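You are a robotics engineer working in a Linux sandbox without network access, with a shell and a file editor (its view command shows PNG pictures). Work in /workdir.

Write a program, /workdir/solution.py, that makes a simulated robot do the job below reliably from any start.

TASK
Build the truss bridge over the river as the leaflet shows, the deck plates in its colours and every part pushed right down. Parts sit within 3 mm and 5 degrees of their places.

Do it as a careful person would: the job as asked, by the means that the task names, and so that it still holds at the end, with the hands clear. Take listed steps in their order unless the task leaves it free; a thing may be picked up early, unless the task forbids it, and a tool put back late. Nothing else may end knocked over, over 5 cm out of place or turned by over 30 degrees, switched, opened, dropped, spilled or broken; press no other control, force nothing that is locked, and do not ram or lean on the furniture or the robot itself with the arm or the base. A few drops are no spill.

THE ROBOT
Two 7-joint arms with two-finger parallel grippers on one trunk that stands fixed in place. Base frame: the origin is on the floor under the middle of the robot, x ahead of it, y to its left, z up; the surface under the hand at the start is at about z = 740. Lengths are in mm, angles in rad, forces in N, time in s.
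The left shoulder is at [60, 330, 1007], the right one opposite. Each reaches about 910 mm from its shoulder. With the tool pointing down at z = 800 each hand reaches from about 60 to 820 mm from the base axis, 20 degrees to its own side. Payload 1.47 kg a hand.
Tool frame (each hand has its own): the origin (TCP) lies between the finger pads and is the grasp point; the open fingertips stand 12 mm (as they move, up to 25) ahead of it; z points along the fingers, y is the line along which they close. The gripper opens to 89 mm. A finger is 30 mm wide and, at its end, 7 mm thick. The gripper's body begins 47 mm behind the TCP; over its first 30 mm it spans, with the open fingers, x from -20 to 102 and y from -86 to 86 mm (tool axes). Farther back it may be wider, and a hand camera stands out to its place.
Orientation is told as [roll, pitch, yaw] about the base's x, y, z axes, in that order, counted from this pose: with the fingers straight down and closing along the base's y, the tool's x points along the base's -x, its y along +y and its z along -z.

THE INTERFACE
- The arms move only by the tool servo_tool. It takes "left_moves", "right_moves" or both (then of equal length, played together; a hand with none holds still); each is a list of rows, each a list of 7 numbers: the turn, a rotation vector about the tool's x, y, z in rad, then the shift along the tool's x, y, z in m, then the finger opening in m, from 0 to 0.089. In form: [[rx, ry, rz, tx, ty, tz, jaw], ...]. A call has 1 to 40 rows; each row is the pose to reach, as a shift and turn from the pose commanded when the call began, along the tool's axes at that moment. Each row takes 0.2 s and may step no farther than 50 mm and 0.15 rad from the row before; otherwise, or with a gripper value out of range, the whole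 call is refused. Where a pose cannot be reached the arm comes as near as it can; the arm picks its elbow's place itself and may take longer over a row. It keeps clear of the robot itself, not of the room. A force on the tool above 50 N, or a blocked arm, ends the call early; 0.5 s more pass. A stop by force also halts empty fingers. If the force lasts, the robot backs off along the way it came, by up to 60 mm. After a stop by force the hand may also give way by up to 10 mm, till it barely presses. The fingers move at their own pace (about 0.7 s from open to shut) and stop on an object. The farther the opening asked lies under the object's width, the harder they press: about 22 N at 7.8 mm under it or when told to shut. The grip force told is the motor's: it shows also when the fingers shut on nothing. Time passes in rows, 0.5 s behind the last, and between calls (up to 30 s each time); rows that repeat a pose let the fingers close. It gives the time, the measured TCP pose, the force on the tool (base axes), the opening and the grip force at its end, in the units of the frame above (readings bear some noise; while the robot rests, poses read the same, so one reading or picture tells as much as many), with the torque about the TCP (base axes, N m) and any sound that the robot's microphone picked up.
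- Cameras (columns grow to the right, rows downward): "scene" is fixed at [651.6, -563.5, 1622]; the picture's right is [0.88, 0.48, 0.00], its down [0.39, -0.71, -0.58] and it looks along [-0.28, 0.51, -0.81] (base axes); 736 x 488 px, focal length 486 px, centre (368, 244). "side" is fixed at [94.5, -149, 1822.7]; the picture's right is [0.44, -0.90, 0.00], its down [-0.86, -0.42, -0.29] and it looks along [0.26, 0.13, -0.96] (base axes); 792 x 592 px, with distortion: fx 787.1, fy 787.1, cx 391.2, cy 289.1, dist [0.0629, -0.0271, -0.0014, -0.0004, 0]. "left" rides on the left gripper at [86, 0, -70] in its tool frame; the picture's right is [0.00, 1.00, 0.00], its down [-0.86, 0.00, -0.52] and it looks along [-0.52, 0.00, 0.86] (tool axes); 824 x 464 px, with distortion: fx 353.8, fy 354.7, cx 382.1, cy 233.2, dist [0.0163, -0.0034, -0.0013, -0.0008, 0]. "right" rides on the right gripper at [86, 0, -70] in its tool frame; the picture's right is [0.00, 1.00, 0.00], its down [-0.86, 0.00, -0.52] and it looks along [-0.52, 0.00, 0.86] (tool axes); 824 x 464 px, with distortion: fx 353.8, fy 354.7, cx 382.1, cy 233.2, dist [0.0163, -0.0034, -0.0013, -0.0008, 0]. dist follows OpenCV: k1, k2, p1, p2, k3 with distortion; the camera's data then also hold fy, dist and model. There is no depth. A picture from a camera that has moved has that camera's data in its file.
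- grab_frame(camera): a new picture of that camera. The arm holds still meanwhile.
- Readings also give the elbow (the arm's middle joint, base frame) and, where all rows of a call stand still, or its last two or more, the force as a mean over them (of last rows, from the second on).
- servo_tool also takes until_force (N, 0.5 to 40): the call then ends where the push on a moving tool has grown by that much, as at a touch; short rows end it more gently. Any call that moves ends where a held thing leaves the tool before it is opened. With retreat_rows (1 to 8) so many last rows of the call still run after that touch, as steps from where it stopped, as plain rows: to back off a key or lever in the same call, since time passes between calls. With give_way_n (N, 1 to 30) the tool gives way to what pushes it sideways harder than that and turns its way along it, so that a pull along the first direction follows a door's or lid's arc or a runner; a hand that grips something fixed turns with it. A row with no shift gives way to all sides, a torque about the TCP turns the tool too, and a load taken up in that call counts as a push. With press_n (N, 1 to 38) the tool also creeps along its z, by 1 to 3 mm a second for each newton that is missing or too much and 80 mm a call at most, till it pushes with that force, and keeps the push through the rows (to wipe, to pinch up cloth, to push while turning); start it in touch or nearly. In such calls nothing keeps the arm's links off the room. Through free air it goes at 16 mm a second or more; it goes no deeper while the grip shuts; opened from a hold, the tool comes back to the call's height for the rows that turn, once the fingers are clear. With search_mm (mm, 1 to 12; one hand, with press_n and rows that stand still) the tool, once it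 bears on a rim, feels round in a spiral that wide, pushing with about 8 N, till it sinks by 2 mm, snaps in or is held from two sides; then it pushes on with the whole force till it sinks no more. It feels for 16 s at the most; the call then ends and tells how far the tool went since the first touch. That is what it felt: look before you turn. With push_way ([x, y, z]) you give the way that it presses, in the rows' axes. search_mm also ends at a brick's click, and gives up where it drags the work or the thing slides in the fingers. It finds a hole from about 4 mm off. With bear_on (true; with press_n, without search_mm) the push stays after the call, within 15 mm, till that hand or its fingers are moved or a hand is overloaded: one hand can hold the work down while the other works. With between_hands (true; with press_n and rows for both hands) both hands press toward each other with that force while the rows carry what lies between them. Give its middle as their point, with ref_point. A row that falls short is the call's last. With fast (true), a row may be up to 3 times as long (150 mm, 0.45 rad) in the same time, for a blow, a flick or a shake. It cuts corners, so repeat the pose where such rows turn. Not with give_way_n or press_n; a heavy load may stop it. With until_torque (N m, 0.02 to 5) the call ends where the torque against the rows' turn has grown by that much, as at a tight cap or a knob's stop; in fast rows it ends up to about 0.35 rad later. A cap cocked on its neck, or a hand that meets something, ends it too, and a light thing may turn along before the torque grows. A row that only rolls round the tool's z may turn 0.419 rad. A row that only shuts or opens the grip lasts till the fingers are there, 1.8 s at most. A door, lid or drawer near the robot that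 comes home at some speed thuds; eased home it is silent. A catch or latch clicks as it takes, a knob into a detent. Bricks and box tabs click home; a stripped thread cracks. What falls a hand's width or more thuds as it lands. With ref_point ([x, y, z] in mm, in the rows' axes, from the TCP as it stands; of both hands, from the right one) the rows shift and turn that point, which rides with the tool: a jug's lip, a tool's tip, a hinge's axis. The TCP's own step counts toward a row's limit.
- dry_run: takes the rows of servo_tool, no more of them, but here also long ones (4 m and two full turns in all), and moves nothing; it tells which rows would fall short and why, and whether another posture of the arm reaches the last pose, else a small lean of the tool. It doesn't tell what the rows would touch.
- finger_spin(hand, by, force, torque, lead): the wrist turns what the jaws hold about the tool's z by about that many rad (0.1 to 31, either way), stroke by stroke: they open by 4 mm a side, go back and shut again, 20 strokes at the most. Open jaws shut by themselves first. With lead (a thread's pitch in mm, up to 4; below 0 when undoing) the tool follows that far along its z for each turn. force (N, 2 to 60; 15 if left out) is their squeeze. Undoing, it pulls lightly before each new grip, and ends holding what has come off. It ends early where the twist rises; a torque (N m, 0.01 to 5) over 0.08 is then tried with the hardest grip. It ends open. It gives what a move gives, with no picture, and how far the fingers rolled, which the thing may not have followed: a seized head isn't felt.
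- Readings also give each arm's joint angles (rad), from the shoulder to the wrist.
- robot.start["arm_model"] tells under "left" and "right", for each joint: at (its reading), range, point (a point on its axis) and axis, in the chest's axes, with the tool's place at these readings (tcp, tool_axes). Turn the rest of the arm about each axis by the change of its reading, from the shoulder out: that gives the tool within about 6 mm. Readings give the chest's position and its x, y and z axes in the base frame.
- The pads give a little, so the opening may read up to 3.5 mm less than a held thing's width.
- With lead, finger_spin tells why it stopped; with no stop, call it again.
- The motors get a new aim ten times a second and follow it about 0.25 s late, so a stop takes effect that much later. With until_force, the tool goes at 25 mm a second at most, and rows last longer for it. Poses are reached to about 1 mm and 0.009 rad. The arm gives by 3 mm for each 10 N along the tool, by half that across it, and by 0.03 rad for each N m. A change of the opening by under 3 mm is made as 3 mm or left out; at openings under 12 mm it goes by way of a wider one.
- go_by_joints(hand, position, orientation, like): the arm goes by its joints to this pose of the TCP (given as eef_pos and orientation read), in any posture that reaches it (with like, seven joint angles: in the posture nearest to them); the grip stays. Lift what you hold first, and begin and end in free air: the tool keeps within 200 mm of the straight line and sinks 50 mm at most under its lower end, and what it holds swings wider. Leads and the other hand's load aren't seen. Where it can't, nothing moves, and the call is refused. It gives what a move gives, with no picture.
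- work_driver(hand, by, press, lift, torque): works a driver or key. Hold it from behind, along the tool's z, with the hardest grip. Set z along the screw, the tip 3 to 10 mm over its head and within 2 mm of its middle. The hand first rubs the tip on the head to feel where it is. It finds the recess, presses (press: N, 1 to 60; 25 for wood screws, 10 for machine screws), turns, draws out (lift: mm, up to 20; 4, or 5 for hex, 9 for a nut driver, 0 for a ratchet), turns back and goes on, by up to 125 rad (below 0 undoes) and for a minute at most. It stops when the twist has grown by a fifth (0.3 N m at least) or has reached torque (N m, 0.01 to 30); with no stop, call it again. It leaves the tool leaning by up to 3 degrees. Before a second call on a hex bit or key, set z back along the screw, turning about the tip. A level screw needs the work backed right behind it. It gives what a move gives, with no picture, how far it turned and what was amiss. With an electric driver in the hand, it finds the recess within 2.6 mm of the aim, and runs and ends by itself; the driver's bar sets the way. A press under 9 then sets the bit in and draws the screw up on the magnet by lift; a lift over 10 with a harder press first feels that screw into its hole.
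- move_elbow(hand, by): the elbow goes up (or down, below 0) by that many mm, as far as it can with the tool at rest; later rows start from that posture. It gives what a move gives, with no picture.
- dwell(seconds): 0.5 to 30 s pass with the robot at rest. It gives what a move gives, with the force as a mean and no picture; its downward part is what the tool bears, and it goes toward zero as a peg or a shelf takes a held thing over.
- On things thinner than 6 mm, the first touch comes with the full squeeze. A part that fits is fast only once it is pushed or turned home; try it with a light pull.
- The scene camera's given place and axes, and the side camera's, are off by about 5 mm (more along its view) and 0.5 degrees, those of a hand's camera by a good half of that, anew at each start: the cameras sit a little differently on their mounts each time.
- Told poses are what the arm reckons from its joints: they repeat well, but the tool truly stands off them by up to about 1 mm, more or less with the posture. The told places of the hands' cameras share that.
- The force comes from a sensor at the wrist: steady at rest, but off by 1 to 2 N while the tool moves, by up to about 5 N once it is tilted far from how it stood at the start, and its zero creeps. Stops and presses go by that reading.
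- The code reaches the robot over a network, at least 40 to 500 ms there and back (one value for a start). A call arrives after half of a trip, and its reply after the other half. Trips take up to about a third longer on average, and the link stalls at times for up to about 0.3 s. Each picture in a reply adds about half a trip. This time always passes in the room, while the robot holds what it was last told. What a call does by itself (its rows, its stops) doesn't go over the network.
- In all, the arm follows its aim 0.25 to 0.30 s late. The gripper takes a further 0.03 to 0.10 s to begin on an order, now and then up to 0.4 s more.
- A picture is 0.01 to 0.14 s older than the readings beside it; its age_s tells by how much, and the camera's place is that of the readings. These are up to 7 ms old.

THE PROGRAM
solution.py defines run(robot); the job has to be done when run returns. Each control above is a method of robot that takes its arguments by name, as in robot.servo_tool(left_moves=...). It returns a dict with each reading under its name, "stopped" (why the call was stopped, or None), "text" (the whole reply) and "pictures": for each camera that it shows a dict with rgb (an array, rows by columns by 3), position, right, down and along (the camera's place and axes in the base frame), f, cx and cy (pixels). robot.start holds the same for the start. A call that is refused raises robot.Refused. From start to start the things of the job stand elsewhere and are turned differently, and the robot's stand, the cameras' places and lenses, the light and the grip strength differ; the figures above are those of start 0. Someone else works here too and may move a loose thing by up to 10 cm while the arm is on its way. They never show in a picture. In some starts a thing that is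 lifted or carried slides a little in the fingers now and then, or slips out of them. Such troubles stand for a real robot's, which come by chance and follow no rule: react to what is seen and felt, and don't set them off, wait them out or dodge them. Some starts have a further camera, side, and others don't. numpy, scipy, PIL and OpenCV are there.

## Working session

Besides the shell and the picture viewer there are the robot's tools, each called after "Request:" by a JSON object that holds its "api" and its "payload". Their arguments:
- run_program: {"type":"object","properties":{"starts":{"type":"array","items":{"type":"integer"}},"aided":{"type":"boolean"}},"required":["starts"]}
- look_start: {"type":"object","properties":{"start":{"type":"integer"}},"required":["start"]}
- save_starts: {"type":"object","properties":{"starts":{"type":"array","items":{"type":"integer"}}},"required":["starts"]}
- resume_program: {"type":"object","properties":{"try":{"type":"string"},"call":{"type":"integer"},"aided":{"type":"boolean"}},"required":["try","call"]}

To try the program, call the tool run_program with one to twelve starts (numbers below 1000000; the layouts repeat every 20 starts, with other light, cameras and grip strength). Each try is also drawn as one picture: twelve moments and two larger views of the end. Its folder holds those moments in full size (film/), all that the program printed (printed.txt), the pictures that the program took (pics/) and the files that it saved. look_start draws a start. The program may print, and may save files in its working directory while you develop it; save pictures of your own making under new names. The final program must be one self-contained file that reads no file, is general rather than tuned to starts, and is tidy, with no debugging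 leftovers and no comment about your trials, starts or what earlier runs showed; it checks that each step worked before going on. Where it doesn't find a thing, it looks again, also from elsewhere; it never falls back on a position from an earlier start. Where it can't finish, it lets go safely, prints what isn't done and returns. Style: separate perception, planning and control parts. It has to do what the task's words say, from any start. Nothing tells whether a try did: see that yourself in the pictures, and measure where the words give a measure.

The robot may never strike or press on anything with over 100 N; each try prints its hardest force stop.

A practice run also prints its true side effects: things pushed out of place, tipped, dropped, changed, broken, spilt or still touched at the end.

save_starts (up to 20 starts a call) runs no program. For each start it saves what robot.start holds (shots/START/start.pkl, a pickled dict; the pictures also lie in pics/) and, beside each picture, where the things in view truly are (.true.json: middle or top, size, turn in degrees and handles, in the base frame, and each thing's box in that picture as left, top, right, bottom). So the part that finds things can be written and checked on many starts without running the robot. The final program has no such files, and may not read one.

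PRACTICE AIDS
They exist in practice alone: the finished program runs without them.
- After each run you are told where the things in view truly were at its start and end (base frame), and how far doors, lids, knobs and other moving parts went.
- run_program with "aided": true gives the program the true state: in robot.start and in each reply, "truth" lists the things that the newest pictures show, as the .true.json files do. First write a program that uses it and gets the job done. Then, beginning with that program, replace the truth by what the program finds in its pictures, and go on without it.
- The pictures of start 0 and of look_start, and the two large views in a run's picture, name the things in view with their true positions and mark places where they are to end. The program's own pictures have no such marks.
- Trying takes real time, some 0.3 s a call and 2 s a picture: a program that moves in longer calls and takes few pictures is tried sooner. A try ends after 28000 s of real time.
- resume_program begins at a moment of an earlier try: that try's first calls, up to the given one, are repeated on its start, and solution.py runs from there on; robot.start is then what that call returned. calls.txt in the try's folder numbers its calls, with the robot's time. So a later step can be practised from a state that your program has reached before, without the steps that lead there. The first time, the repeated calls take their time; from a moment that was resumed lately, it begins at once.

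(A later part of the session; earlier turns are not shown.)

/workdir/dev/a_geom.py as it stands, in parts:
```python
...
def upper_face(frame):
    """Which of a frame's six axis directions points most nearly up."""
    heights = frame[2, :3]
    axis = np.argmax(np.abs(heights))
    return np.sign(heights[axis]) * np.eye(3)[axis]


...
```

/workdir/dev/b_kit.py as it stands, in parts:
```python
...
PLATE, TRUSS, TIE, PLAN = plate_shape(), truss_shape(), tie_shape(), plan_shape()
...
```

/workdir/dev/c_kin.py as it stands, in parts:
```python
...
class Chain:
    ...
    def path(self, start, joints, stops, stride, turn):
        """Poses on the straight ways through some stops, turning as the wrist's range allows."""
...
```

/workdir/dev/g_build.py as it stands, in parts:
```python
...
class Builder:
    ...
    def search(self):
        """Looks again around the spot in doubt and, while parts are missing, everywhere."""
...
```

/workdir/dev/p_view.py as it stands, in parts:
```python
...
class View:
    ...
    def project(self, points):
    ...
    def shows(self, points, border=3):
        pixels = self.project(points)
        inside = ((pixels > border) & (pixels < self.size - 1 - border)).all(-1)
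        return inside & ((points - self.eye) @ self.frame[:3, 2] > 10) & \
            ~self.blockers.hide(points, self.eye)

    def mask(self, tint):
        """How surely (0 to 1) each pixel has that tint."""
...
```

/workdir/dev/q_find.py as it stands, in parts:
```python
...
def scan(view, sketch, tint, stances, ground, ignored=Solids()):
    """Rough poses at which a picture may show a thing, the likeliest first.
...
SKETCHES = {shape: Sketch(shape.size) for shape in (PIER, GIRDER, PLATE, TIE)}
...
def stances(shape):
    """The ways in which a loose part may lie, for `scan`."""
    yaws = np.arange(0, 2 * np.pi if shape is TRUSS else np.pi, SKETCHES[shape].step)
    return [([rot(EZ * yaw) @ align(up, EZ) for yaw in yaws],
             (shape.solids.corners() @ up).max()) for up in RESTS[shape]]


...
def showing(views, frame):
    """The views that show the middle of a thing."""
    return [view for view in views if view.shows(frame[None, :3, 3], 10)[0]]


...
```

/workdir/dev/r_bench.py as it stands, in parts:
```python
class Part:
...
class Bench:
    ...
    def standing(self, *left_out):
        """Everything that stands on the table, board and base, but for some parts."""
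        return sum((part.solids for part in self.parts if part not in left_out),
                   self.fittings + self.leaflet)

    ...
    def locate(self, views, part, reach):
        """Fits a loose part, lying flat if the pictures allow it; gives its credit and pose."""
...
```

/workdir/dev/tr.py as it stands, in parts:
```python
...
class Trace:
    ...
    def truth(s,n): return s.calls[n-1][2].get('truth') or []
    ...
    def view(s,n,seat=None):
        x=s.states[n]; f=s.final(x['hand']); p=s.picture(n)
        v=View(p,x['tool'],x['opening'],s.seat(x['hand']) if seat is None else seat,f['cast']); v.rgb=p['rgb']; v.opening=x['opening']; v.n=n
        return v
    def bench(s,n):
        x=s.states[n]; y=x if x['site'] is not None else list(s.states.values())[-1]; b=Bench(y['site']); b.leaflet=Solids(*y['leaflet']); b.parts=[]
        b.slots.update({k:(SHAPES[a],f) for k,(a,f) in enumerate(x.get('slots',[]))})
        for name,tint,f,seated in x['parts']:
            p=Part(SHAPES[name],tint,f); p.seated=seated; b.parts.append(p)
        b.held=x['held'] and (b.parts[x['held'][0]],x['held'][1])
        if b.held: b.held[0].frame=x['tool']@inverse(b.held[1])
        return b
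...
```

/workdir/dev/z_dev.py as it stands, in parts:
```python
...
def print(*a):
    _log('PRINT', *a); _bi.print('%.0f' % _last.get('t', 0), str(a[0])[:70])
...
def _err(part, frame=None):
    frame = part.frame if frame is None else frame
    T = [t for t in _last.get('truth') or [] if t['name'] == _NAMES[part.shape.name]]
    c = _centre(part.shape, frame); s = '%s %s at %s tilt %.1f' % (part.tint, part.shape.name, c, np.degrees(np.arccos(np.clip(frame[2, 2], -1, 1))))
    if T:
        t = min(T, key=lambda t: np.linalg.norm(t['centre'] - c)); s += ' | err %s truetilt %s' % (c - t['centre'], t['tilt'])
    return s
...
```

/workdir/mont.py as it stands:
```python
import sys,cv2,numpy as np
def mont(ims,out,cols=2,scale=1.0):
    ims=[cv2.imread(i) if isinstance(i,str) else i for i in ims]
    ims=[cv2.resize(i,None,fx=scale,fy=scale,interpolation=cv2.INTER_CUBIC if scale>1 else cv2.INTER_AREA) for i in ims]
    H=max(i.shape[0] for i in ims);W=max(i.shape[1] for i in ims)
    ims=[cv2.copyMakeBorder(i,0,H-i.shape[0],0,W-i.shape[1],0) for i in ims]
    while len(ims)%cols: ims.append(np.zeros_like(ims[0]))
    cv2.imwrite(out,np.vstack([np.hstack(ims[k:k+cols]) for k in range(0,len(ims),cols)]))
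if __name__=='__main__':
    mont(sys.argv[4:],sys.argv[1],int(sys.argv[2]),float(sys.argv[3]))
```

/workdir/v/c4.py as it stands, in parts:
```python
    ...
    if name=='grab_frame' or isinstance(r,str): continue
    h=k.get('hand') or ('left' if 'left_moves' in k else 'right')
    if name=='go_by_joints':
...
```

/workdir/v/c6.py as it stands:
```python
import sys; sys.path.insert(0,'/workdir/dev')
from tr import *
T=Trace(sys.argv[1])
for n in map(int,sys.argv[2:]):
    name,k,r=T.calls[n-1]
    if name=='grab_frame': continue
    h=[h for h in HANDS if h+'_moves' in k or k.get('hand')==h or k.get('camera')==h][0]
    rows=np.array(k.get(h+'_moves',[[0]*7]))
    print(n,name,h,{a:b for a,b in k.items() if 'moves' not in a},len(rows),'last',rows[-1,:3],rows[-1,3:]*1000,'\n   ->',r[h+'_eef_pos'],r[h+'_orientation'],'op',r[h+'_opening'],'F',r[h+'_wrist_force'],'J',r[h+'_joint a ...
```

View /workdir/v/a.png

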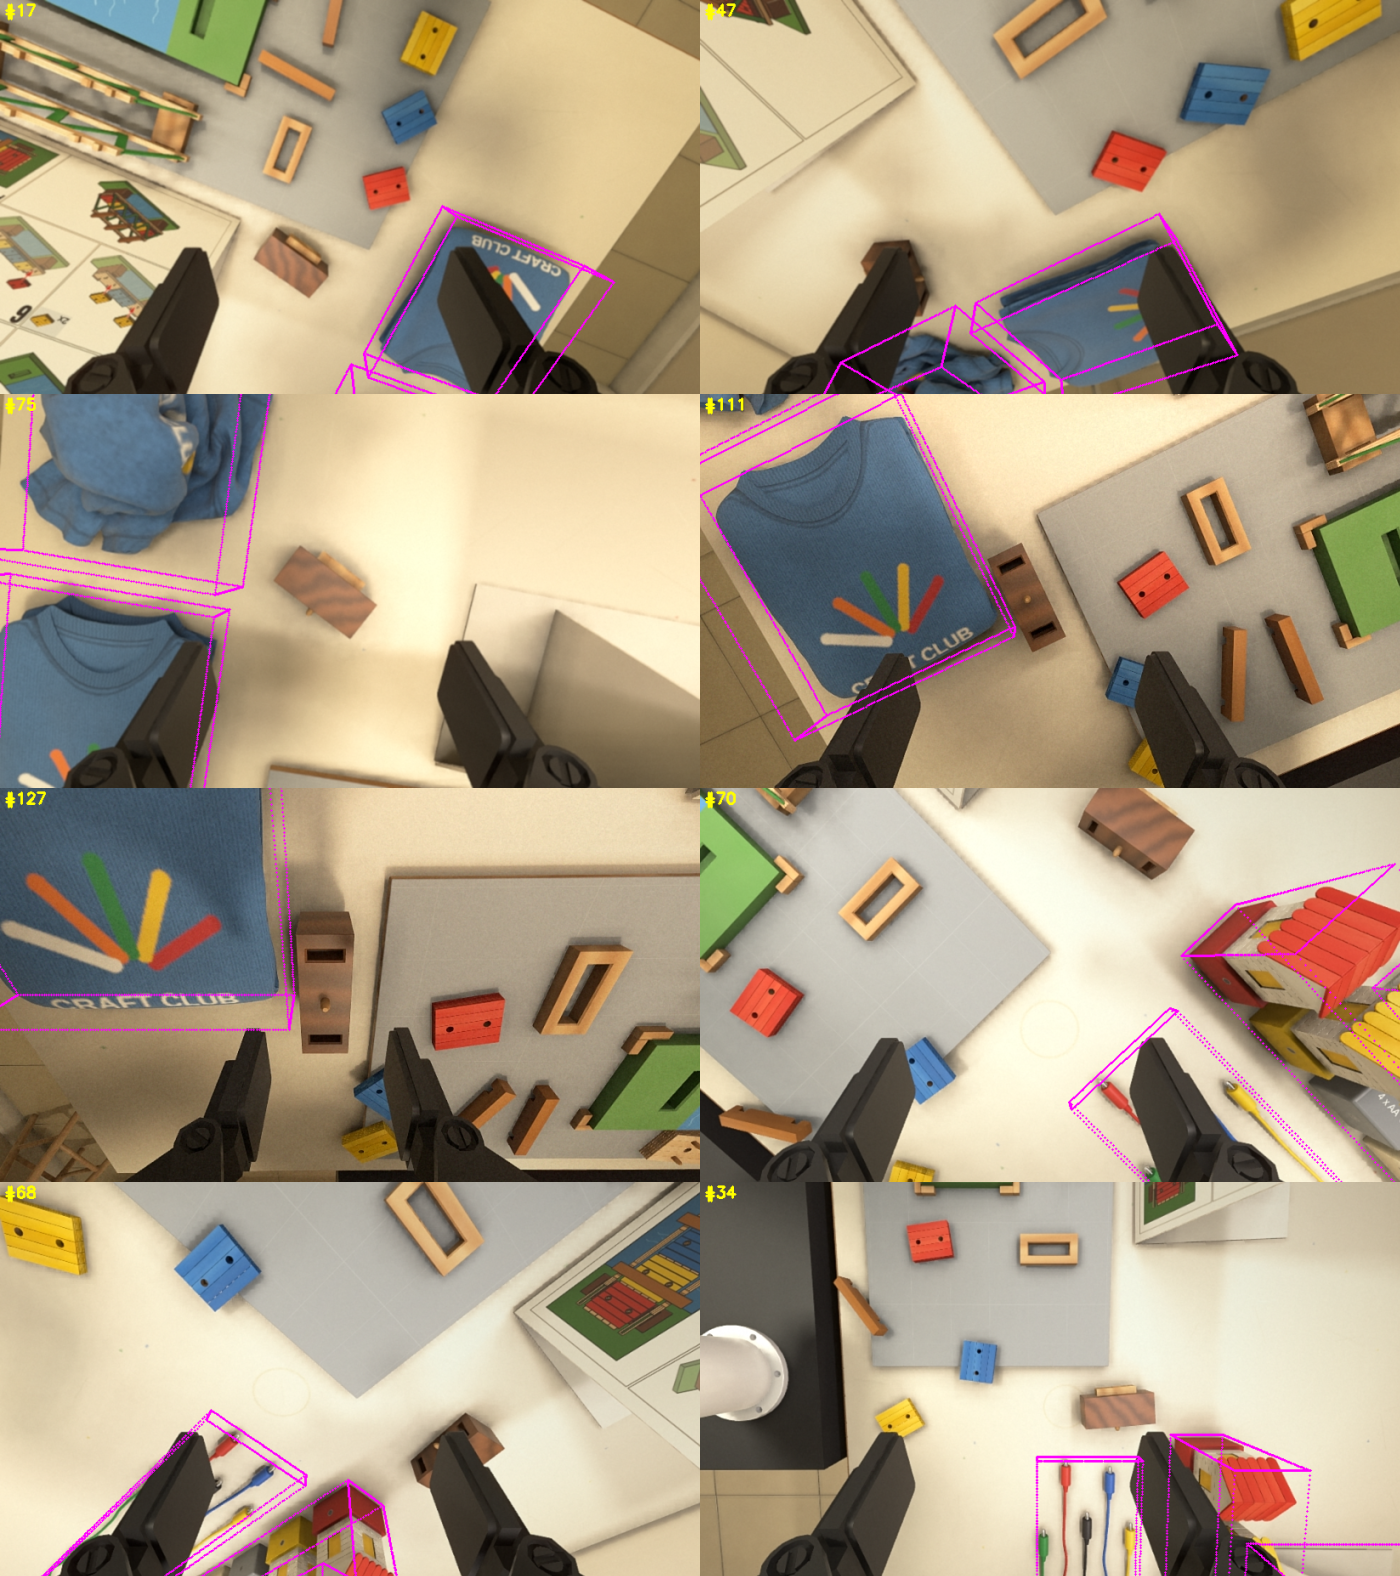

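```bash
cd /workdir && export OMP_NUM_THREADS=1 OPENBLAS_NUM_THREADS=1; cat dev/c_kin.py; grep -v "candidates\| known " runs/012_start119/out.txt | awk '$1>80 && $1<180' | sed 's/  */ /g; s/truetilt/tt/' | cut -c1-170 | head -20; python v/c6.py 012_start119 40 41 42 43
```

```text
# ----------------------------------------------------------------------------
# Planning: the arms' kinematics
# ----------------------------------------------------------------------------

class Chain:
    """Kinematics of one arm. Postures are sought with the elbow upright."""

    LEVER = 200.0
    MARGINS = np.array([[0.1, 0.1, 0.1, 0.75, 0.1, 0.1, 0.15], [0.1, 0.1, 0.1, 0.03, 0.1, 0.1, 0.15]])

    def __init__(self, model, chest):
        self.zero = np.array(model["at"])
        self.limits = np.array(model["range"])
        self.points = apply(chest, model["point"])
        self.axes = unit(model["axis"]) @ chest[:3, :3].T
        axes = Rotation.from_matrix(np.array(model["tool_axes"]).T).as_matrix()
        self.tool = chest @ pose(model["tcp"], axes)
        self.shoulder = self.points[0]
        self.side = np.sign(self.shoulder[1])

    def forward(self, joints):
        """The tool's pose, with a point on each joint's axis and the axes."""
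        turn, shift, points, axes = np.eye(3), np.zeros(3), [], []
        for point, axis, angle in zip(self.points, self.axes, joints - self.zero):
            points.append(turn @ point + shift)
            axes.append(turn @ axis)
            turn = turn @ rot(axis * angle)
            shift = points[-1] - turn @ point
        return pose(shift, turn) @ self.tool, np.array(points), np.array(axes)

    def follow(self, tool, joints):
        """The posture nearest to the given one that reaches a pose, or None."""
        joints = np.array(joints, float)
        for _ in range(25):
            reached, points, axes = self.forward(joints)
            error = np.r_[tool[:3, 3] - reached[:3, 3],
                          self.LEVER * rotvec(tool[:3, :3] @ reached[:3, :3].T)]
            if np.linalg.norm(error) < 0.5:
                return joints
            jacobian = np.vstack([np.cross(axes, reached[:3, 3] - points).T, self.LEVER * axes.T])
            damping = np.diag([50, 50, 5e4, 50, 50, 50, 50])
            step = np.linalg.solve(jacobian.T @ jacobian + damping, jacobian.T @ error)
            joints += step / max(1.0, np.abs(step).max() / 0.4)
        return None

    def posture(self, tool):
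        """Joint angles for a pose, or None where it is out of reach."""
        yaw, lean = yaw_and_lean(tool[:3, :3])
        wrist = tool[:3, 3] - 200 * tool[:3, 2]
        bearing = np.arctan2(*(wrist - self.shoulder)[1::-1])
        joints = np.array([-self.side * bearing, 0.2, 0, 2.1, 0, 0.85,
                           self.side * wrap(yaw - bearing - np.pi)])
        steps = 1 + int(np.linalg.norm(lean) / 0.5)
        for share in np.arange(1, steps + 1) / steps:
            axes = rot(lean * share) @ tool_axes(yaw)
            joints = self.follow(pose(wrist + 200 * axes[:, 2], axes), joints)
            if joints is None:
                return None
        joints[6] = wrap(joints[6])
        return joints

    def leeway(self, joints):
        """How far the nearest joint stands from the end of its range, less a margin."""
        return min((joints - self.limits[:, 0] - self.MARGINS[0]).min(),
                   (self.limits[:, 1] - joints - self.MARGINS[1]).min())

    def reaches(self, tool):
        joints = self.posture(tool)
        return joints is not None and self.limits[3, 0] + 0.6 < joints[3] < self.limits[3, 1]

    def forearm(self, joints):
        _, points, _ = self.forward(joints)
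        reach = points[5] - points[3]
        return Solids(pose(points[3] + reach / 2, align(EZ, unit(reach))),
                      (55, 55, np.linalg.norm(reach) / 2 + 55))

    def bearing(self, position):
        return np.arctan2(position[1] - self.shoulder[1], position[0] - self.shoulder[0])

    def wrist_turn(self, tool, near):
        """The tool's yaw from the middle of the wrist's range, wound as near as may be to `near`."""
        yaw = yaw_and_lean(tool[:3, :3])[0]
        return near + wrap(yaw - self.bearing(tool[:3, 3]) - np.pi - near)

    def between(self, ends, turns, count):
        """Poses at even steps from one pose to another, with the wrist's turn at each given."""
        leans = [yaw_and_lean(tool[:3, :3])[1] for tool in ends]
        poses = [ends[0]]
        for share in np.arange(1, count + 1) / count:
            position, wound, lean = (first * (1 - share) + last * share for first, last in
                                     ([tool[:3, 3] for tool in ends], turns, leans))
            poses.append(pose(position, rot(lean) @ tool_axes(wound + self.bearing(position) + np.pi)))
        return poses

    def path(self, start, joints, stops, stride, turn):
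        """Poses on the straight ways through some stops, turning as the wrist's range allows."""
        poses, wound = [start], self.wrist_turn(start, self.side * joints[6])
        for stop in stops:
            distance, angle = gap(poses[-1], stop)
            if distance < 0.01 and angle < 1e-4:
                continue
            posture = self.posture(stop) if angle > 0.2 or distance > 150 else None
            turns = wound, self.wrist_turn(stop, wound if posture is None else self.side * posture[6])
            count = int(np.ceil(max(distance / stride, abs(turns[1] - turns[0]) / turn / 2, 1)))
            while True:
                leg = self.between((poses[-1], stop), turns, count)
                widest = max(gap(a, b)[1] for a, b in zip(leg, leg[1:]))
                if widest <= turn:
                    break
                count = int(count * widest / turn) + 1
            poses, wound = poses + leg[1:] + leg[-1:] * (stop is not stops[-1]), turns[1]
        return poses[1:] or [start]
 100.5 #37 confirm True 0.80 wood pier at [701.9 403.4 754.4] tilt 90.0 | err [-0.1 0.4 -1.6] tt 90
 106.7 #41 follow True 0.76 wood pier at [701.8 403.2 754.2] tilt 90.0 | err [-0.2 0.2 -1.8] tt 90
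 109.0 #42 picked 48.6 27.8 to [449.2 570.5 754.4]
 111.1 #43 STOP stopped in row 6 (left hand): the held thing left the tool; the commanded pose is now the measured one
 111.1 #43 PRINT The part slipped out of the fingers.
 127.6 #51 confirm True 0.73 blue plate at [481.2 461.3 755.1] tilt 0.9 | err [ 0.2 0.3 -0.9] tt 0
 127.6 #51 confirm True 0.67 yellow plate at [404.5 444.9 754.4] tilt 0.0 | err [-0.5 -0.1 -1.6] tt 0
 127.6 #51 confirm True 0.74 red plate at [565.9 473.7 754.4] tilt 0.0 | err [-0.1 0.7 -1.6] tt 0
 127.6 #51 confirm True 0.72 wood tie at [405.4 336.9 757.4] tilt 0.0 | err [ 0.4 -0.1 -1.6] tt 0
 127.6 #51 Move right wood pier at [ 525.6 -307.1 767.4] tilt 0.0 | err [-0.4 0.9 -1.6] tt 0 pick [ 525.6 -307.1 793. ] [0.0, 0.0, -1.0] jaw 50 the pier at (105, 0) on th
 144.4 #55 confirm True 0.73 wood pier at [ 525.5 -307.6 767.4] tilt 0.0 | err [-0.5 0.4 -1.6] tt 0
 150.7 #59 follow True 0.73 wood pier at [ 525.1 -306.3 767. ] tilt 0.7 | err [ 0.1 0.7 -2. ] tt 1
 153.3 #60 picked 32.0 27.9 to [470.7 5.5 783.4]
 161.6 #63 follow True 0.68 wood pier at [470.8 5.4 810.6] tilt 0.3 | err [ 0.8 0.4 -2.4] tt 0
 161.6 #63 seated None base at [469.9 111. 756.9] tilt 0.0 | err [-0.1 1. -1.1] tt 0
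 166.9 #65 lowered -0.9 F [0.7, -0.3, 0.6] off [-0.3 -0.5 -0.9] [-0. -0.1 -0.1]
 168.2 #66 pressed {} [0.1 0.1 0. ] F [-2.7, -3.9, 10.4]
 168.2 #67 follow True 0.69 wood pier at [469.8 5.6 783.1] tilt 0.2 | err [ 0.8 -0.4 -1.9] tt 0
 168.2 #67 seats True [[-0.1, -0.4, -0.9], [-0.1, -0.5, -0.8]]
 174.9 #72 follow True 0.56 wood pier at [469.2 6.2 783.8] tilt 0.6 | err [ 0.2 0.2 -1.2] tt 0
40 servo_tool left {} 3 last [0. 0. 0.] [0. 0. 0. 0.] 
   -> [703.4, 425.1, 774.3] [-0.002, -0.002, -1.839] op 48.6 F [-0.1, -0.3, -0.2] J [-0.19, 0.843, 0.059, 1.367, -0.054, 0.935, 1.183] 
42 servo_tool left {} 4 last [0. 0. 0.] [  0.  -0. -30.   0.] 
   -> [703.5, 425.6, 804.5] [-0.002, -0.002, -1.839] op 48.6 F [-0.4, -0.3, -1.2] J [-0.188, 0.798, 0.059, 1.354, -0.049, 0.993, 1.18] 
43 servo_tool left {} 17 last [0.  0.  1.3] [  81.65 -263.97   -0.14    0.  ] 
   -> [660.0, 452.6, 859.8] [0.0, 0.003, -2.098] op 0.0 F [-0.2, -0.5, -0.2] J [-0.274, 0.583, 0.093, 1.55, -0.063, 1.009, 0.881] stopped in row 6 (left hand): the held thing left the tool; the commanded pose is now the measured one
```

```bash
cd /workdir && export OMP_NUM_THREADS=1 OPENBLAS_NUM_THREADS=1; grep -n "tie" runs/012_start126/out.txt | sed 's/  */ /g; s/truetilt/tt/' | cut -c1-230 | awk 'NR<6 || ($2>700 && $2<900)' | head -40; python dev/tr.py 012_start126 1 2 0.9 32 34 391 393
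```

```text
11: 64.1 #35 candidates tie wood False 12s [('0.58', [298.0, 224.0, 756.0]), ('0.55', [377.0, 150.0, 756.0]), ('0.48', [299.0, 224.0, 756.0]), ('0.46', [375.0, 150.0, 756.0]), ('0.43', [377.0, 149.0, 758.0]), ('0.43', [377.0, 149.
23: 64.1 #35 known wood tie at [298.4 223.9 756. ] tilt 2.5 | err [-0.6 0.9 -3. ] tt 0
24: 64.1 #35 known wood tie at [376.5 149.8 756.1] tilt 0.0 | err [-1.5 -0.2 -2.9] tt 0
222: 673.1 #331 Move left wood tie at [376.5 149.8 756.1] tilt 0.0 | err [-1.5 -0.2 -2.9] tt 0 pick [342.3 153.3 778.6] [0.5, -0.05, -0.87] jaw 21 None
224: 685.2 #335 confirm True 0.80 wood tie at [380.7 151.1 756. ] tilt 0.0 | err [ 2.7 1.1 -3. ] tt 0
229: 704.6 #344 follow True 0.57 wood tie at [366.1 287.8 787.5] tilt 2.3 | err [-0.9 1.8 -1.5] tt 3
231: 715.5 #351 confirm True 0.77 wood tie at [366.9 287. 756.1] tilt 0.0 | err [-3.1 3. -2.9] tt 0
232: 715.5 #351 Move left wood tie at [298.4 223.9 756. ] tilt 0.0 | err [-0.6 0.9 -3. ] tt 0 pick [298.4 223.9 774.4] [0.0, 0.0, -1.0] jaw 30 the tie at (-75, 0) on the base
233: 721.7 #353 confirm True 0.82 wood tie at [298.7 223.4 756. ] tilt 0.0 | err [-0.3 0.4 -3. ] tt 0
235: 727.8 #357 follow True 0.70 wood tie at [298.9 223. 756.4] tilt 0.5 | err [-0.1 0. -2.6] tt 0
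237: 734.0 #360 follow True 0.74 wood tie at [369.6 35.3 908.4] tilt 0.3 | err [ 0.6 0.3 -3.6] tt 0
242: 740.9 #364 follow True 0.72 wood tie at [370.7 36.2 879.7] tilt 0.6 | err [-0.3 0.2 -2.3] tt 0
244: 748.4 #369 follow True 0.74 wood tie at [368.5 36.3 880.7] tilt 1.3 | err [-1.5 0.3 -1.3] tt 0
246: 748.4 #369 seated wood tie at [368.8 36.3 880.3] tilt 0.0 | err [-1.2 0.3 -1.7] tt 0
247: 748.4 #369 Move left wood tie at [366.9 287. 756.1] tilt 0.0 | err [-3.1 3. -2.9] tt 0 pick [366.9 287. 774.4] [0.0, 0.0, -1.0] jaw 30 the tie at (75, 0) on the base
248: 760.1 #372 confirm True 0.84 wood tie at [368.8 283.6 756. ] tilt 0.0 | err [-1.2 -0.4 -3. ] tt 0
249: 766.4 #376 follow True 0.78 wood tie at [368.8 282.5 755.6] tilt 0.2 | err [-0.2 -0.5 -3.4] tt 0
251: 781.2 #380 follow True 0.70 wood tie at [ 371.3 -113.6 908.1] tilt 2.4 | err [ 2.3 0.4 -2.9] tt 0
256: 788.0 #384 follow True 0.74 wood tie at [ 369.8 -114.5 878.5] tilt 0.1 | err [-0.2 0.5 -3.5] tt 0
258: 794.7 #389 follow True 0.74 wood tie at [ 368.6 -114. 880.2] tilt 1.8 | err [-0.4 1. -1.8] tt 0
260: 794.7 #389 seated wood tie at [ 368.6 -114.1 879.8] tilt 0.0 | err [-0.4 0.9 -2.2] tt 0
261: 794.7 #389 PRINT No part can be brought to the tie at (0, 0) on the base.
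263: 814.7 #397 candidates tie wood False 5s [('0.56', [182.0, 187.0, 741.0]), ('0.52', [184.0, 213.0, 743.0]), ('0.52', [184.0, 206.0, 743.0]), ('0.51', [184.0, 193.0, 743.0]), ('0.36', [186.0, 197.0, 745.0]), ('0.36', [186.0, 20
264: 814.7 #397 known wood tie at [181.7 186.8 741.4] tilt 89.2 | err [-188.3 151.8 -140.6] tt 0
265: 814.7 #397 Move left wood tie at [181.7 186.8 741.4] tilt 89.2 | err [-188.3 151.8 -140.6] tt 0 pick [180.8 160.1 767.1] [0.01, 0.53, -0.85] jaw 34 None
267: 855.6 #401 confirm False 0.35 wood tie at [181.7 186.8 741.4] tilt 89.2 | err [-188.3 151.8 -140.6] tt 0
268: 855.6 #401 PRINT The tie is no longer where it was.
270: 868.9 #408 candidates tie wood False 5s [('0.47', [172.0, -118.0, 743.0]), ('0.46', [172.0, -138.0, 743.0]), ('0.42', [172.0, -159.0, 743.0]), ('0.40', [172.0, -175.0, 745.0]), ('0.39', [172.0, -152.0, 745.0]), ('0.38', [173.
271: 868.9 #408 candidates tie wood True 8s [('0.71', [355.0, -75.0, 770.0]), ('0.69', [357.0, -62.0, 768.0]), ('0.66', [355.0, -68.0, 770.0]), ('0.65', [357.0, -66.0, 768.0]), ('0.47', [361.0, 7.0, 768.0]), ('0.47', [172.0, -118.
272: 868.9 #408 known wood tie at [355.1 -74.7 770. ] tilt 0.0 | err [ -13.9 40.3 -112. ] tt 0
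273: 868.9 #408 PRINT No part can be brought to the tie at (0, 0) on the base.Traceback (most recent call last):
  File "/workdir/dev/tr.py", line 45, in <module>
    T=Trace(sys.argv[1]); mont([T.show(int(n),float(sys.argv[4]),sys.argv[2]=='1') for n in sys.argv[5:]],'/workdir/v/a.png',int(sys.argv[3]))
                                ~~~~~~^^^^^^^^^^^^^^^^^^^^^^^^^^^^^^^^^^^^^^^^^^^^
  File "/workdir/dev/tr.py", line 41, in show
    v=s.view(n); b=s.bench(n)
  File "/workdir/dev/tr.py", line 27, in view
    x=s.states[n]; f=s.final(x['hand']); p=s.picture(n)
      ~~~~~~~~^^^
KeyError: 391
```

View /workdir/v/a.png

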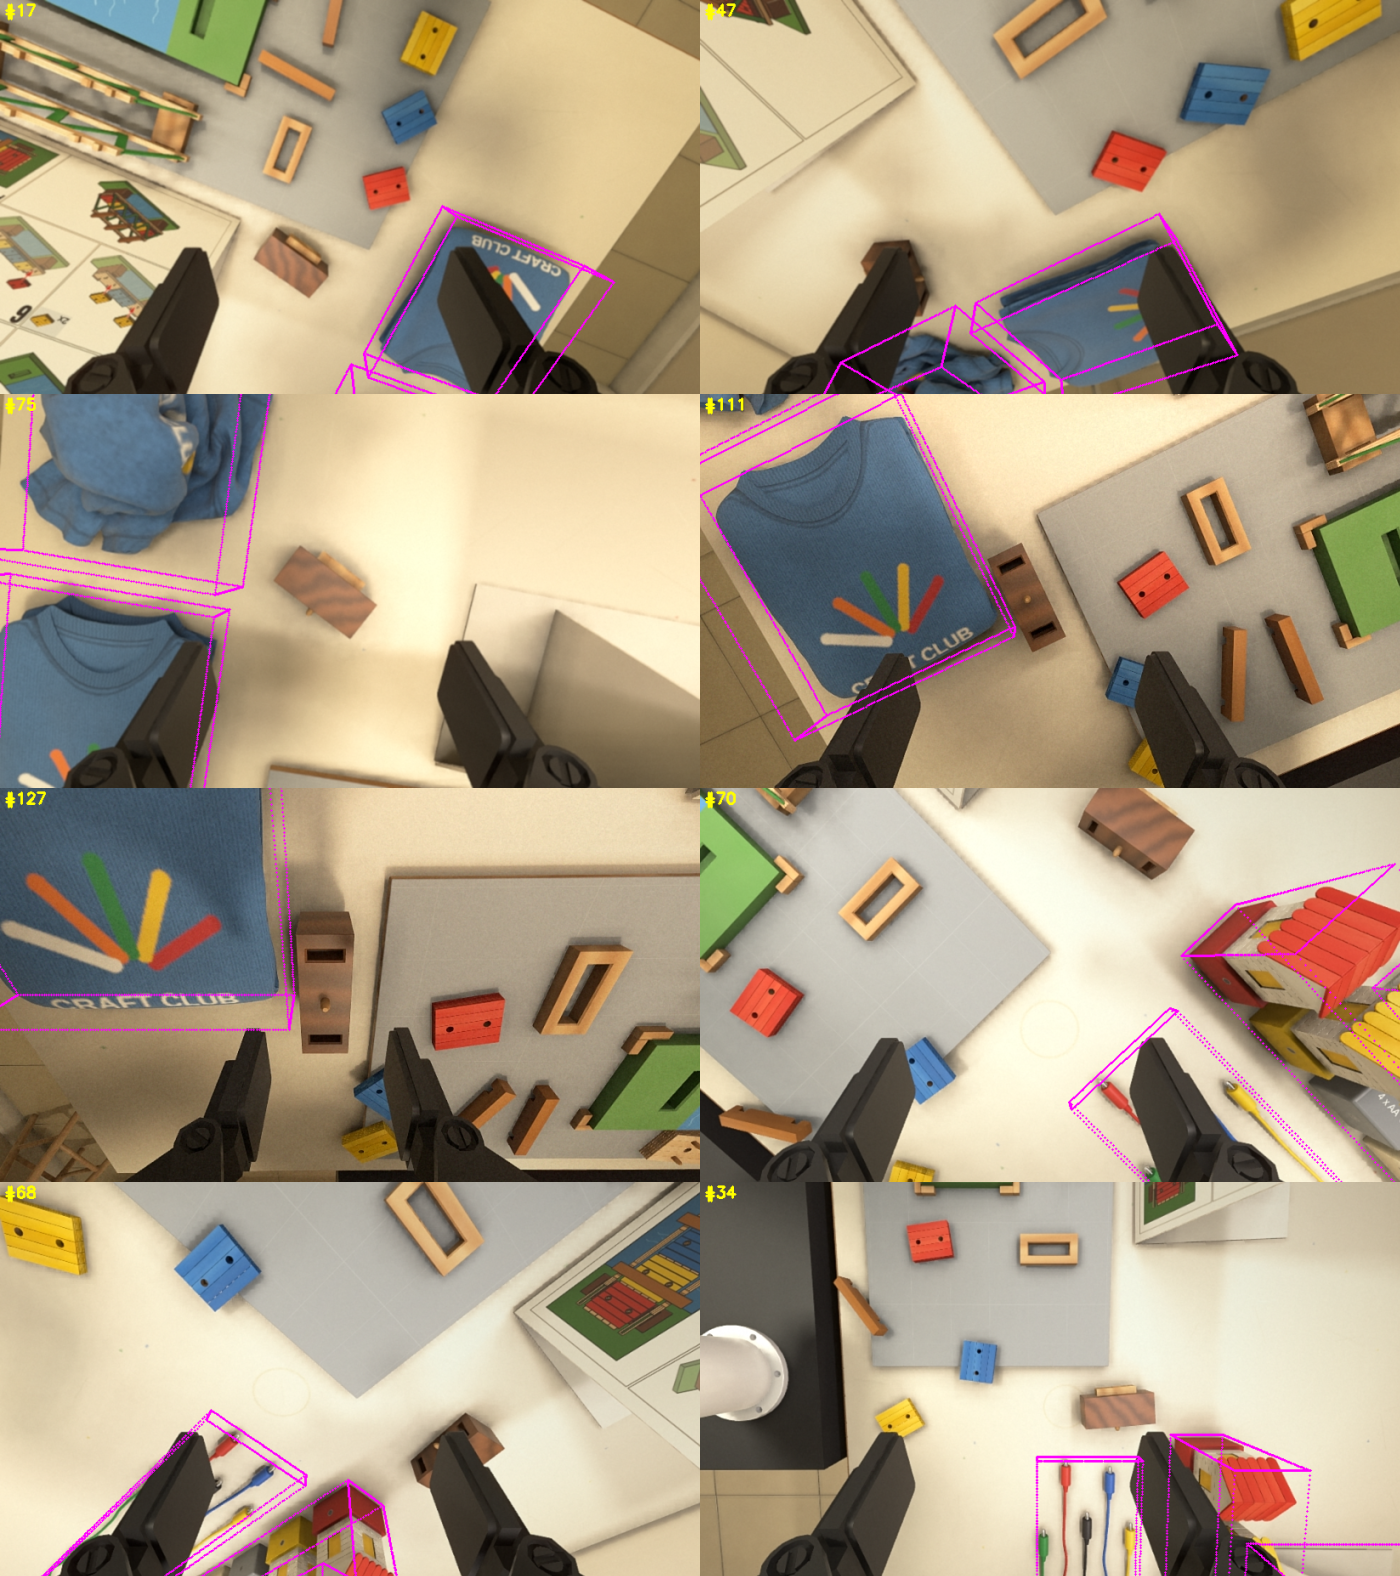

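```bash
cd /workdir && export OMP_NUM_THREADS=1 OPENBLAS_NUM_THREADS=1; python - <<'E'
import sys; sys.path.insert(0,'/workdir/dev')
from tr import *
T=Trace('012_start126')
tr=[t for t in T.truth(34) if 'tie' in t['name']]; print(tr)
c=np.array([486,-460,754.])
N=[n for n in T.states if T.view(n).shows(c[None],10)[0] and (n<40 or n>390)]
print(N)
ims=[]
for n in N[:12]:
    v=T.view(n); p=v.project(c).astype(int); im=cv2.copyMakeBorder(np.ascontiguousarray(v.rgb[:,:,::-1]),80,80,80,80,0)[p[1]:p[1]+160,p[0]:p[0]+160]
    im=cv2.resize(im,None,fx=2.2,fy=2.2); cv2.putText(im,f'#{n}',(5,18),0,0.6,(255,0,0),2); ims.append(im)
mont(ims,'v/a.png',4)
E
grep "candidates tie" runs/012_start126/out.txt | cut -c1-260 | head -12
```

```text
[{'name': 'notched tie', 'centre': [378.0, 150.0, 759.0], 'size': [12.0, 88.0, 16.0], 'yaw': 84.0, 'tilt': 0, 'foot_top_z': [751.0, 767.0]}, {'name': 'notched tie', 'centre': [299.0, 223.0, 759.0], 'size': [12.0, 88.0, 16.0], 'yaw': -76.0, 'tilt': 0, 'foot_top_z': [751.0, 767.0]}, {'name': 'notched tie', 'centre': [486.0, -460.0, 754.0], 'size': [12.0, 88.0, 16.0], 'yaw': -168.0, 'tilt': 8, 'foot_top_z': [740.0, 767.0]}]
[32, 34, 37, 393]
  64.1 #35   candidates tie wood False 12s [('0.58', [298.0, 224.0, 756.0]), ('0.55', [377.0, 150.0, 756.0]), ('0.48', [299.0, 224.0, 756.0]), ('0.46', [375.0, 150.0, 756.0]), ('0.43', [377.0, 149.0, 758.0]), ('0.43', [377.0, 149.0, 758.0])]
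 814.7 #397   candidates tie wood False 5s [('0.56', [182.0, 187.0, 741.0]), ('0.52', [184.0, 213.0, 743.0]), ('0.52', [184.0, 206.0, 743.0]), ('0.51', [184.0, 193.0, 743.0]), ('0.36', [186.0, 197.0, 745.0]), ('0.36', [186.0, 200.0, 745.0])]
 868.9 #408   candidates tie wood False 5s [('0.47', [172.0, -118.0, 743.0]), ('0.46', [172.0, -138.0, 743.0]), ('0.42', [172.0, -159.0, 743.0]), ('0.40', [172.0, -175.0, 745.0]), ('0.39', [172.0, -152.0, 745.0]), ('0.38', [173.0, -131.0, 748.0])]
 868.9 #408   candidates tie wood True 8s [('0.71', [355.0, -75.0, 770.0]), ('0.69', [357.0, -62.0, 768.0]), ('0.66', [355.0, -68.0, 770.0]), ('0.65', [357.0, -66.0, 768.0]), ('0.47', [361.0, 7.0, 768.0]), ('0.47', [172.0, -118.0, 743.0])]
```

View /workdir/v/a.png

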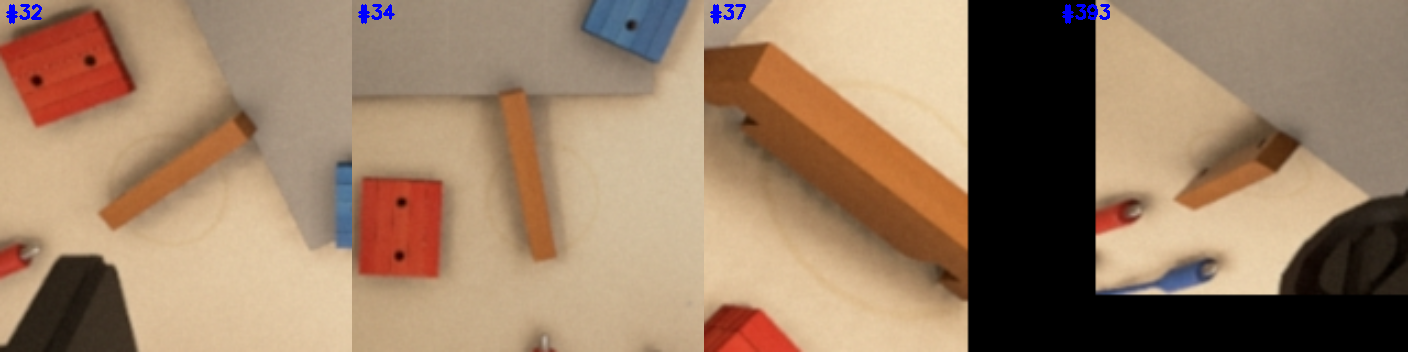

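```bash
cd /workdir && export OMP_NUM_THREADS=1 OPENBLAS_NUM_THREADS=1; cat dev/data.py; cat v/t3.py | head -60; python - <<'E'
import sys; sys.path.insert(0,'/workdir/dev')
from tr import *
T=Trace('012_start126')
b=T.bench(37); b.parts=[p for p in b.parts if p.shape is not TIE]
V=[T.view(n) for n in (32,34)]
for v in V:
    r=scan(v,SKETCHES[TIE],'wood',stances(TIE),b.ground,b.standing()+b.grounds[2])
    print([(round(s,2),f[:3,3].round().tolist()) for s,f in r[:8]])
    p=v.project(np.array([486,-460,760.])).astype(int); print(v.chroma[p[1],p[0]]-v.cast, v.mask('wood')[p[1],p[0]])
E
```

```text
import pickle,glob,os,numpy as np,cv2
np.set_printoptions(precision=2,suppress=True,linewidth=170)
def load(run):
    return pickle.load(open(f'/workdir/runs/{run}/log.pkl','rb'))
def runs(prefix): return [os.path.basename(d) for d in sorted(glob.glob(f'/workdir/runs/{prefix}_start*'))]
def code(*names):
    return ''.join(open(f'/workdir/dev/{n}.py').read() for n in names)
def tool_of(l):
    r,p,y=l[3][l[1]+'_orientation']; return G['pose'](l[3][l[1]+'_eef_pos'],G['tool_axes'](y,p,r))
def view_of(l,corr=np.eye(4)):
    v=G['View'](l[2],corr); v.rgb=l[2]['rgb']
    if l[1] in('left','right'):
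        v.tool=tool_of(l); v.opening=l[3][l[1]+'_opening']; v.blockers=G['fingers'](v.opening).grown(1.0).moved(v.tool)
    return v
NAME={'river base':'BASE','bridge pier':'PIER','pegged girder':'GIRDER','deck plate':'PLATE','side truss':'TRUSS','notched tie':'TIE'}
def true_pose(t):
    n=t['name']; yaw=np.radians(t['yaw'])+(np.pi/2 if n in('bridge pier','notched tie') else 0)
    c=np.array(t['centre'],float)+[0,0,{'pegged girder':-4,'side truss':-34}.get(n,0)]
    return G['pose'](c,G['rot']([0,0,yaw]))
def draw(v,items,k=2,box=None,blockers=None):
    im=cv2.resize(np.ascontiguousarray(v.rgb[:,:,::-1]),None,fx=k,fy=k,interpolation=cv2.INTER_CUBIC)
    for sh,fr,*c in items:
        p,_,_=sh.edges(fr,v.eye); ok=v.shows(p)
        if blockers is not None: ok&=~blockers.hide(p,v.eye)
        for u in v.project(p[ok]):
            u=((u+0.5)*k-0.5); cv2.circle(im,(int(round(u[0]*16)),int(round(u[1]*16))),12,c[0] if c else (255,0,255),-1,cv2.LINE_AA,4)
    if box is not None: x,y,w,h=[int(b*k) for b in box]; im=im[max(0,y):y+h,max(0,x):x+w]
    return im
def draw_solids(im,v,S,k=2,col=(0,255,0)):
    for c in S.corners():
        h=cv2.convexHull(((v.project(c)+0.5)*k-0.5).astype(np.float32)).astype(np.int32); cv2.polylines(im,[h],True,col,1,cv2.LINE_AA)
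    return im
G={}
def use(g,*names):
    exec(code(*names),g); G.update(g)
def ortho(items,o,ax,ay,rx,ry,k,shape=None):
    # items: (view, frame); plane o+x*ax+y*ay in the frame
    xs=np.arange(rx[0],rx[1],1/k); ys=np.arange(ry[1],ry[0],-1/k)
    X,Y=np.meshgrid(xs,ys); P=np.array(o)+X[...,None]*ax+Y[...,None]*ay
    acc=[]
    for v,fr in items:
        W=G['apply'](fr,P.reshape(-1,3)); ok=v.shows(W).reshape(X.shape)
        im=G['sample'](v.rgb.astype(np.float32),v.project(W).reshape(*X.shape,2)); im[~ok]=np.nan; acc.append(im)
    import warnings; warnings.simplefilter('ignore')
    im=np.nan_to_num(np.nanmedian(acc,0))[:,:,::-1].astype(np.uint8).copy()
    st=10 if k<8 else 5
    for x in range(int(np.ceil(rx[0]/st))*st,int(rx[1]),st):
        u=int(round((x-rx[0])*k)); im[::4,u]=255,255,0
        if x%(2*st)==0: cv2.putText(im,str(x),(u+2,12),0,0.4,(255,255,255),1)
    for y in range(int(np.ceil(ry[0]/st))*st,int(ry[1]),st):
        u=min(im.shape[0]-1,int(round((ry[1]-y)*k))); im[u,::4]=255,255,0
        if y%(2*st)==0: cv2.putText(im,str(y),(2,u-2),0,0.4,(255,255,255),1)
    return im
import sys; sys.path.insert(0,'dev')
from data import *
R=sum((pickle.load(open(f'v/t2_{k}.pkl','rb')) for k in (0,1)),[])
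for sh in('plate','girder','pier','tie'):
    S=[r for r in R if r['sh']==sh]
    good=lambda r:np.linalg.norm(r['d'])<4.5 and abs(r['tilt']-r['t']['tilt'])<15
    near=lambda r:np.linalg.norm(r['d'])<25
    best={}
    for r in S:
        if near(r):
            k=(r['run'],r['h'],tuple(r['t']['centre']))
            if k not in best or r['cr']>best[k]['cr']: best[k]=r
    own=[r for r in best.values() if (r['t']['centre'][1]-r['B'][1,3])*(1 if r['h']=='left' else -1)>-70]
    G=[r for r in own if good(r)]
    print(sh,'n',len(S),'own',len(own),'good',len(G),'credit',np.percentile([r['cr'] for r in G],[0,10,50,100]),'scan',np.percentile([r['sc'] for r in G],[0,10,50]),'pen',np.percentile([r['pen'] for r in G],[0,10,50]))
    print('   d mean',np.mean([r['d'] for r in G],0),'sd',np.std([r['d'] for r in G],0),'tilt err',np.percentile([abs(r['tilt']-r['t']['tilt']) for r in G],[50,90,100]))
    for r in own:
        if not good(r): print('   BAD',r['run'],r['h'],r['t']['centre'],r['t']['tilt'],'cr %.2f tilt %.0f pen %.1f'%(r['cr'],r['tilt'],r['pen']),r['d'])
    F=sorted([r for r in S if not near(r)],key=lambda r:-r['cr'])
    print('   false',[(round(r['cr'],2),round(r['pen'])) for r in F[:10]])
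[(np.float64(0.8), [484.0, -463.0, 743.0]), (np.float64(0.77), [480.0, -86.0, 756.0]), (np.float64(0.76), [476.0, -429.0, 781.0]), (np.float64(0.76), [484.0, -465.0, 745.0]), (np.float64(0.76), [477.0, -105.0, 756.0]), (np.float64(0.76), [480.0, -457.0, 781.0]), (np.float64(0.74), [479.0, -31.0, 756.0]), (np.float64(0.73), [472.0, -125.0, 792.0])]
[ 0.39 -0.44] 1.0
[(np.float64(0.77), [484.0, -460.0, 743.0]), (np.float64(0.75), [487.0, -460.0, 745.0]), (np.float64(0.73), [474.0, -423.0, 781.0]), (np.float64(0.7), [484.0, -475.0, 781.0]), (np.float64(0.67), [188.0, -458.0, 781.0]), (np.float64(0.67), [444.0, -286.0, 792.0]), (np.float64(0.66), [152.0, -463.0, 745.0]), (np.float64(0.65), [150.0, -466.0, 743.0])]
[ 0.39 -0.49] 1.0
```

```bash
cd /workdir && export OMP_NUM_THREADS=1 OPENBLAS_NUM_THREADS=1; python - <<'E'
import sys; sys.path.insert(0,'/workdir/dev')
from tr import *
T=Trace('012_start126')
b=T.bench(37); b.parts=[p for p in b.parts if p.shape is not TIE]
N=[n for n in T.states if n<36]; print(N)
V=[T.view(n) for n in N if n in (2,3,4,5,17,19,32,34)]
print([v.n for v in V])
rough=[(s,f,v.n) for v in V for s,f in scan(v,SKETCHES[TIE],'wood',stances(TIE),b.ground,b.standing()+b.grounds[2])]
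for s,f,n in sorted(rough,key=lambda r:-r[0])[:30]:
    p=Part(TIE,'wood',f); w,g=b.locate(showing(V,f),p,7)
    print(n,'%.2f'%s,f[:3,3].round(),upper_face(f),'->','%.2f'%w,g[:3,3].round(),'%.0f'%np.degrees(np.arccos(g[2,2])))
E
```

```text
[3, 4, 8, 10, 12, 14, 17, 19, 23, 25, 27, 29, 32, 34]
[3, 4, 17, 19, 32, 34]
19 0.91 [377. 147. 756.] [0. 0. 1.] -> 0.55 [377. 150. 756.] 0
19 0.90 [377. 146. 754.] [0. 1. 0.] -> 0.41 [377. 149. 758.] 103
4 0.90 [377. 149. 756.] [0. 0. 1.] -> 0.55 [376. 150. 756.] 0
3 0.90 [375. 149. 756.] [0. 0. 1.] -> 0.55 [376. 150. 756.] 0
4 0.89 [378. 154. 754.] [0. 1. 0.] -> 0.41 [377. 149. 758.] 103
4 0.89 [298. 224. 756.] [0. 0. 1.] -> 0.58 [298. 224. 756.] 2
3 0.89 [375. 149. 754.] [0. 1. 0.] -> 0.41 [377. 149. 758.] 103
17 0.88 [374. 150. 756.] [0. 0. 1.] -> 0.54 [375. 150. 756.] 0
19 0.87 [299. 219. 756.] [0. 0. 1.] -> 0.59 [298. 224. 756.] 3
17 0.87 [373. 150. 754.] [0. 1. 0.] -> 0.41 [377. 149. 758.] 103
4 0.87 [298. 226. 754.] [0. 1. 0.] -> 0.35 [298. 226. 754.] 90
19 0.86 [298. 219. 754.] [0. 1. 0.] -> 0.33 [296. 221. 754.] 90
3 0.86 [296. 223. 756.] [0. 0. 1.] -> 0.58 [298. 224. 756.] 3
3 0.84 [327. 229. 792.] [1. 0. 0.] -> 0.26 [323. 229. 791.] 102
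17 0.84 [464.  69. 792.] [1. 0. 0.] -> 0.14 [463.  69. 790.] 87
3 0.83 [294. 223. 754.] [0. 1. 0.] -> 0.32 [297. 220. 759.] 84
3 0.83 [280. 218. 792.] [1. 0. 0.] -> 0.28 [278. 219. 792.] 90
3 0.81 [302. 222. 792.] [1. 0. 0.] -> 0.25 [296. 221. 792.] 90
32 0.80 [ 484. -463.  743.] [0. 1. 0.] -> 0.34 [ 483. -461.  750.] 84
17 0.80 [479. -75. 754.] [0. 1. 0.] -> 0.35 [479. -82. 754.] 90
17 0.78 [479. -44. 754.] [0. 1. 0.] -> 0.21 [481. -43. 754.] 90
3 0.78 [469.  43. 756.] [0. 0. 1.] -> 0.00 [475.  37. 756.] 0
34 0.77 [ 484. -460.  743.] [0. 1. 0.] -> 0.36 [ 481. -460.  751.] 94
32 0.77 [480. -86. 756.] [0. 0. 1.] -> 0.25 [480. -89. 757.] 4
32 0.76 [ 476. -429.  781.] [1. 0. 0.] -> 0.34 [ 474. -429.  792.] 97
32 0.76 [ 484. -465.  745.] [0. 0. 1.] -> 0.59 [ 484. -460.  751.] 8
32 0.76 [ 477. -105.  756.] [0. 0. 1.] -> 0.23 [ 477. -104.  762.] 12
3 0.76 [ 469. -113.  756.] [0. 0. 1.] -> 0.00 [ 473. -118.  756.] 0
32 0.76 [ 480. -457.  781.] [1. 0. 0.] -> 0.33 [ 479. -457.  781.] 94
4 0.75 [ 189. -129.  745.] [0. 0. 1.] -> 0.45 [ 188. -126.  745.] 10
```

```bash
cd /workdir && export OMP_NUM_THREADS=1 OPENBLAS_NUM_THREADS=1; ls runs | cut -d_ -f1 | uniq -c | tr '\n' ' '; python - <<'E'
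import sys; sys.path.insert(0,'/workdir/dev')
from tr import *
import re
for d in sorted(glob.glob('runs/0*_start*/trace.pkl')):
    run=d.split('/')[1]
    L=open(f'runs/{run}/out.txt').read().split('\n'); k=0; part=None; out=[]
    T=None
    for l in L:
        m=re.search(r'Move (\w+) (\w+) (\w+) at',l)
        if m: part=m.group(3)
        if ' picked ' in l: k+=1; tp=float(l.split()[0])
        if 'left the tool' in l and 'STOP' in l:
            n=int(l.split()[1][1:]); T=T or Trace(run); name,kw,r=T.calls[n-1]; h='left' if 'left_moves' in kw else 'right'
            p=np.array(r[h+'_eef_pos'])
            nx=[m for m in T.states if m>n][:3]; best=None
            before=[t for m in [m for m in T.states if m<n][-1:] for t in T.truth(m)]
            for m in nx:
                for t in T.truth(m):
                    if part in t['name'] and not any(np.linalg.norm(np.subtract(t['centre'],u['centre']))<3 for u in before):
                        if best is None or np.linalg.norm(t['centre']-p)<np.linalg.norm(best['centre']-p): best=t
            out.append(f"carry {k} {part} +{float(l.split()[0])-tp:.1f}s tool {p.round()} -> {best and (best['centre'],best['tilt'])}")
    if out: print(run,'carries',k,*out,sep='\n    ')
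E
```

```text
      1 002       1 003       1 004       1 005      12 006       1 007      12 008       2 009      12 010       1 011      12 012 010_start102
    carries
    11
    carry 9 plate +2.7s tool [484. 358. 855.] -> ([490.0, 373.0, 756.0], 0)
010_start103
    carries
    16
    carry 15 tie +2.8s tool [ 557. -234.  928.] -> ([568.0, -241.0, 759.0], 0)
010_start104
    carries
    15
    carry 4 plate +6.2s tool [370.  31. 867.] -> ([366.0, 40.0, 826.0], 16)
010_start108
    carries
    17
    carry 5 plate +1.9s tool [ 601. -394.  853.] -> ([639.0, -425.0, 745.0], 0)
012_start114
    carries
    18
    carry 1 pier +6.3s tool [ 379. -212.  883.] -> ([382.0, -228.0, 782.0], 6)
012_start115
    carries
    17
    carry 2 pier +5.2s tool [ 509. -325.  876.] -> ([679.0, -291.0, 756.0], 90)
    carry 16 tie +29.4s tool [527. 344. 809.] -> None
012_start119
    carries
    2
    carry 1 pier +2.1s tool [660. 453. 860.] -> ([840.0, 463.0, 756.0], 90)
012_start125
    carries
    14
    carry 2 girder +67.2s tool [225.  80. 808.] -> None
```

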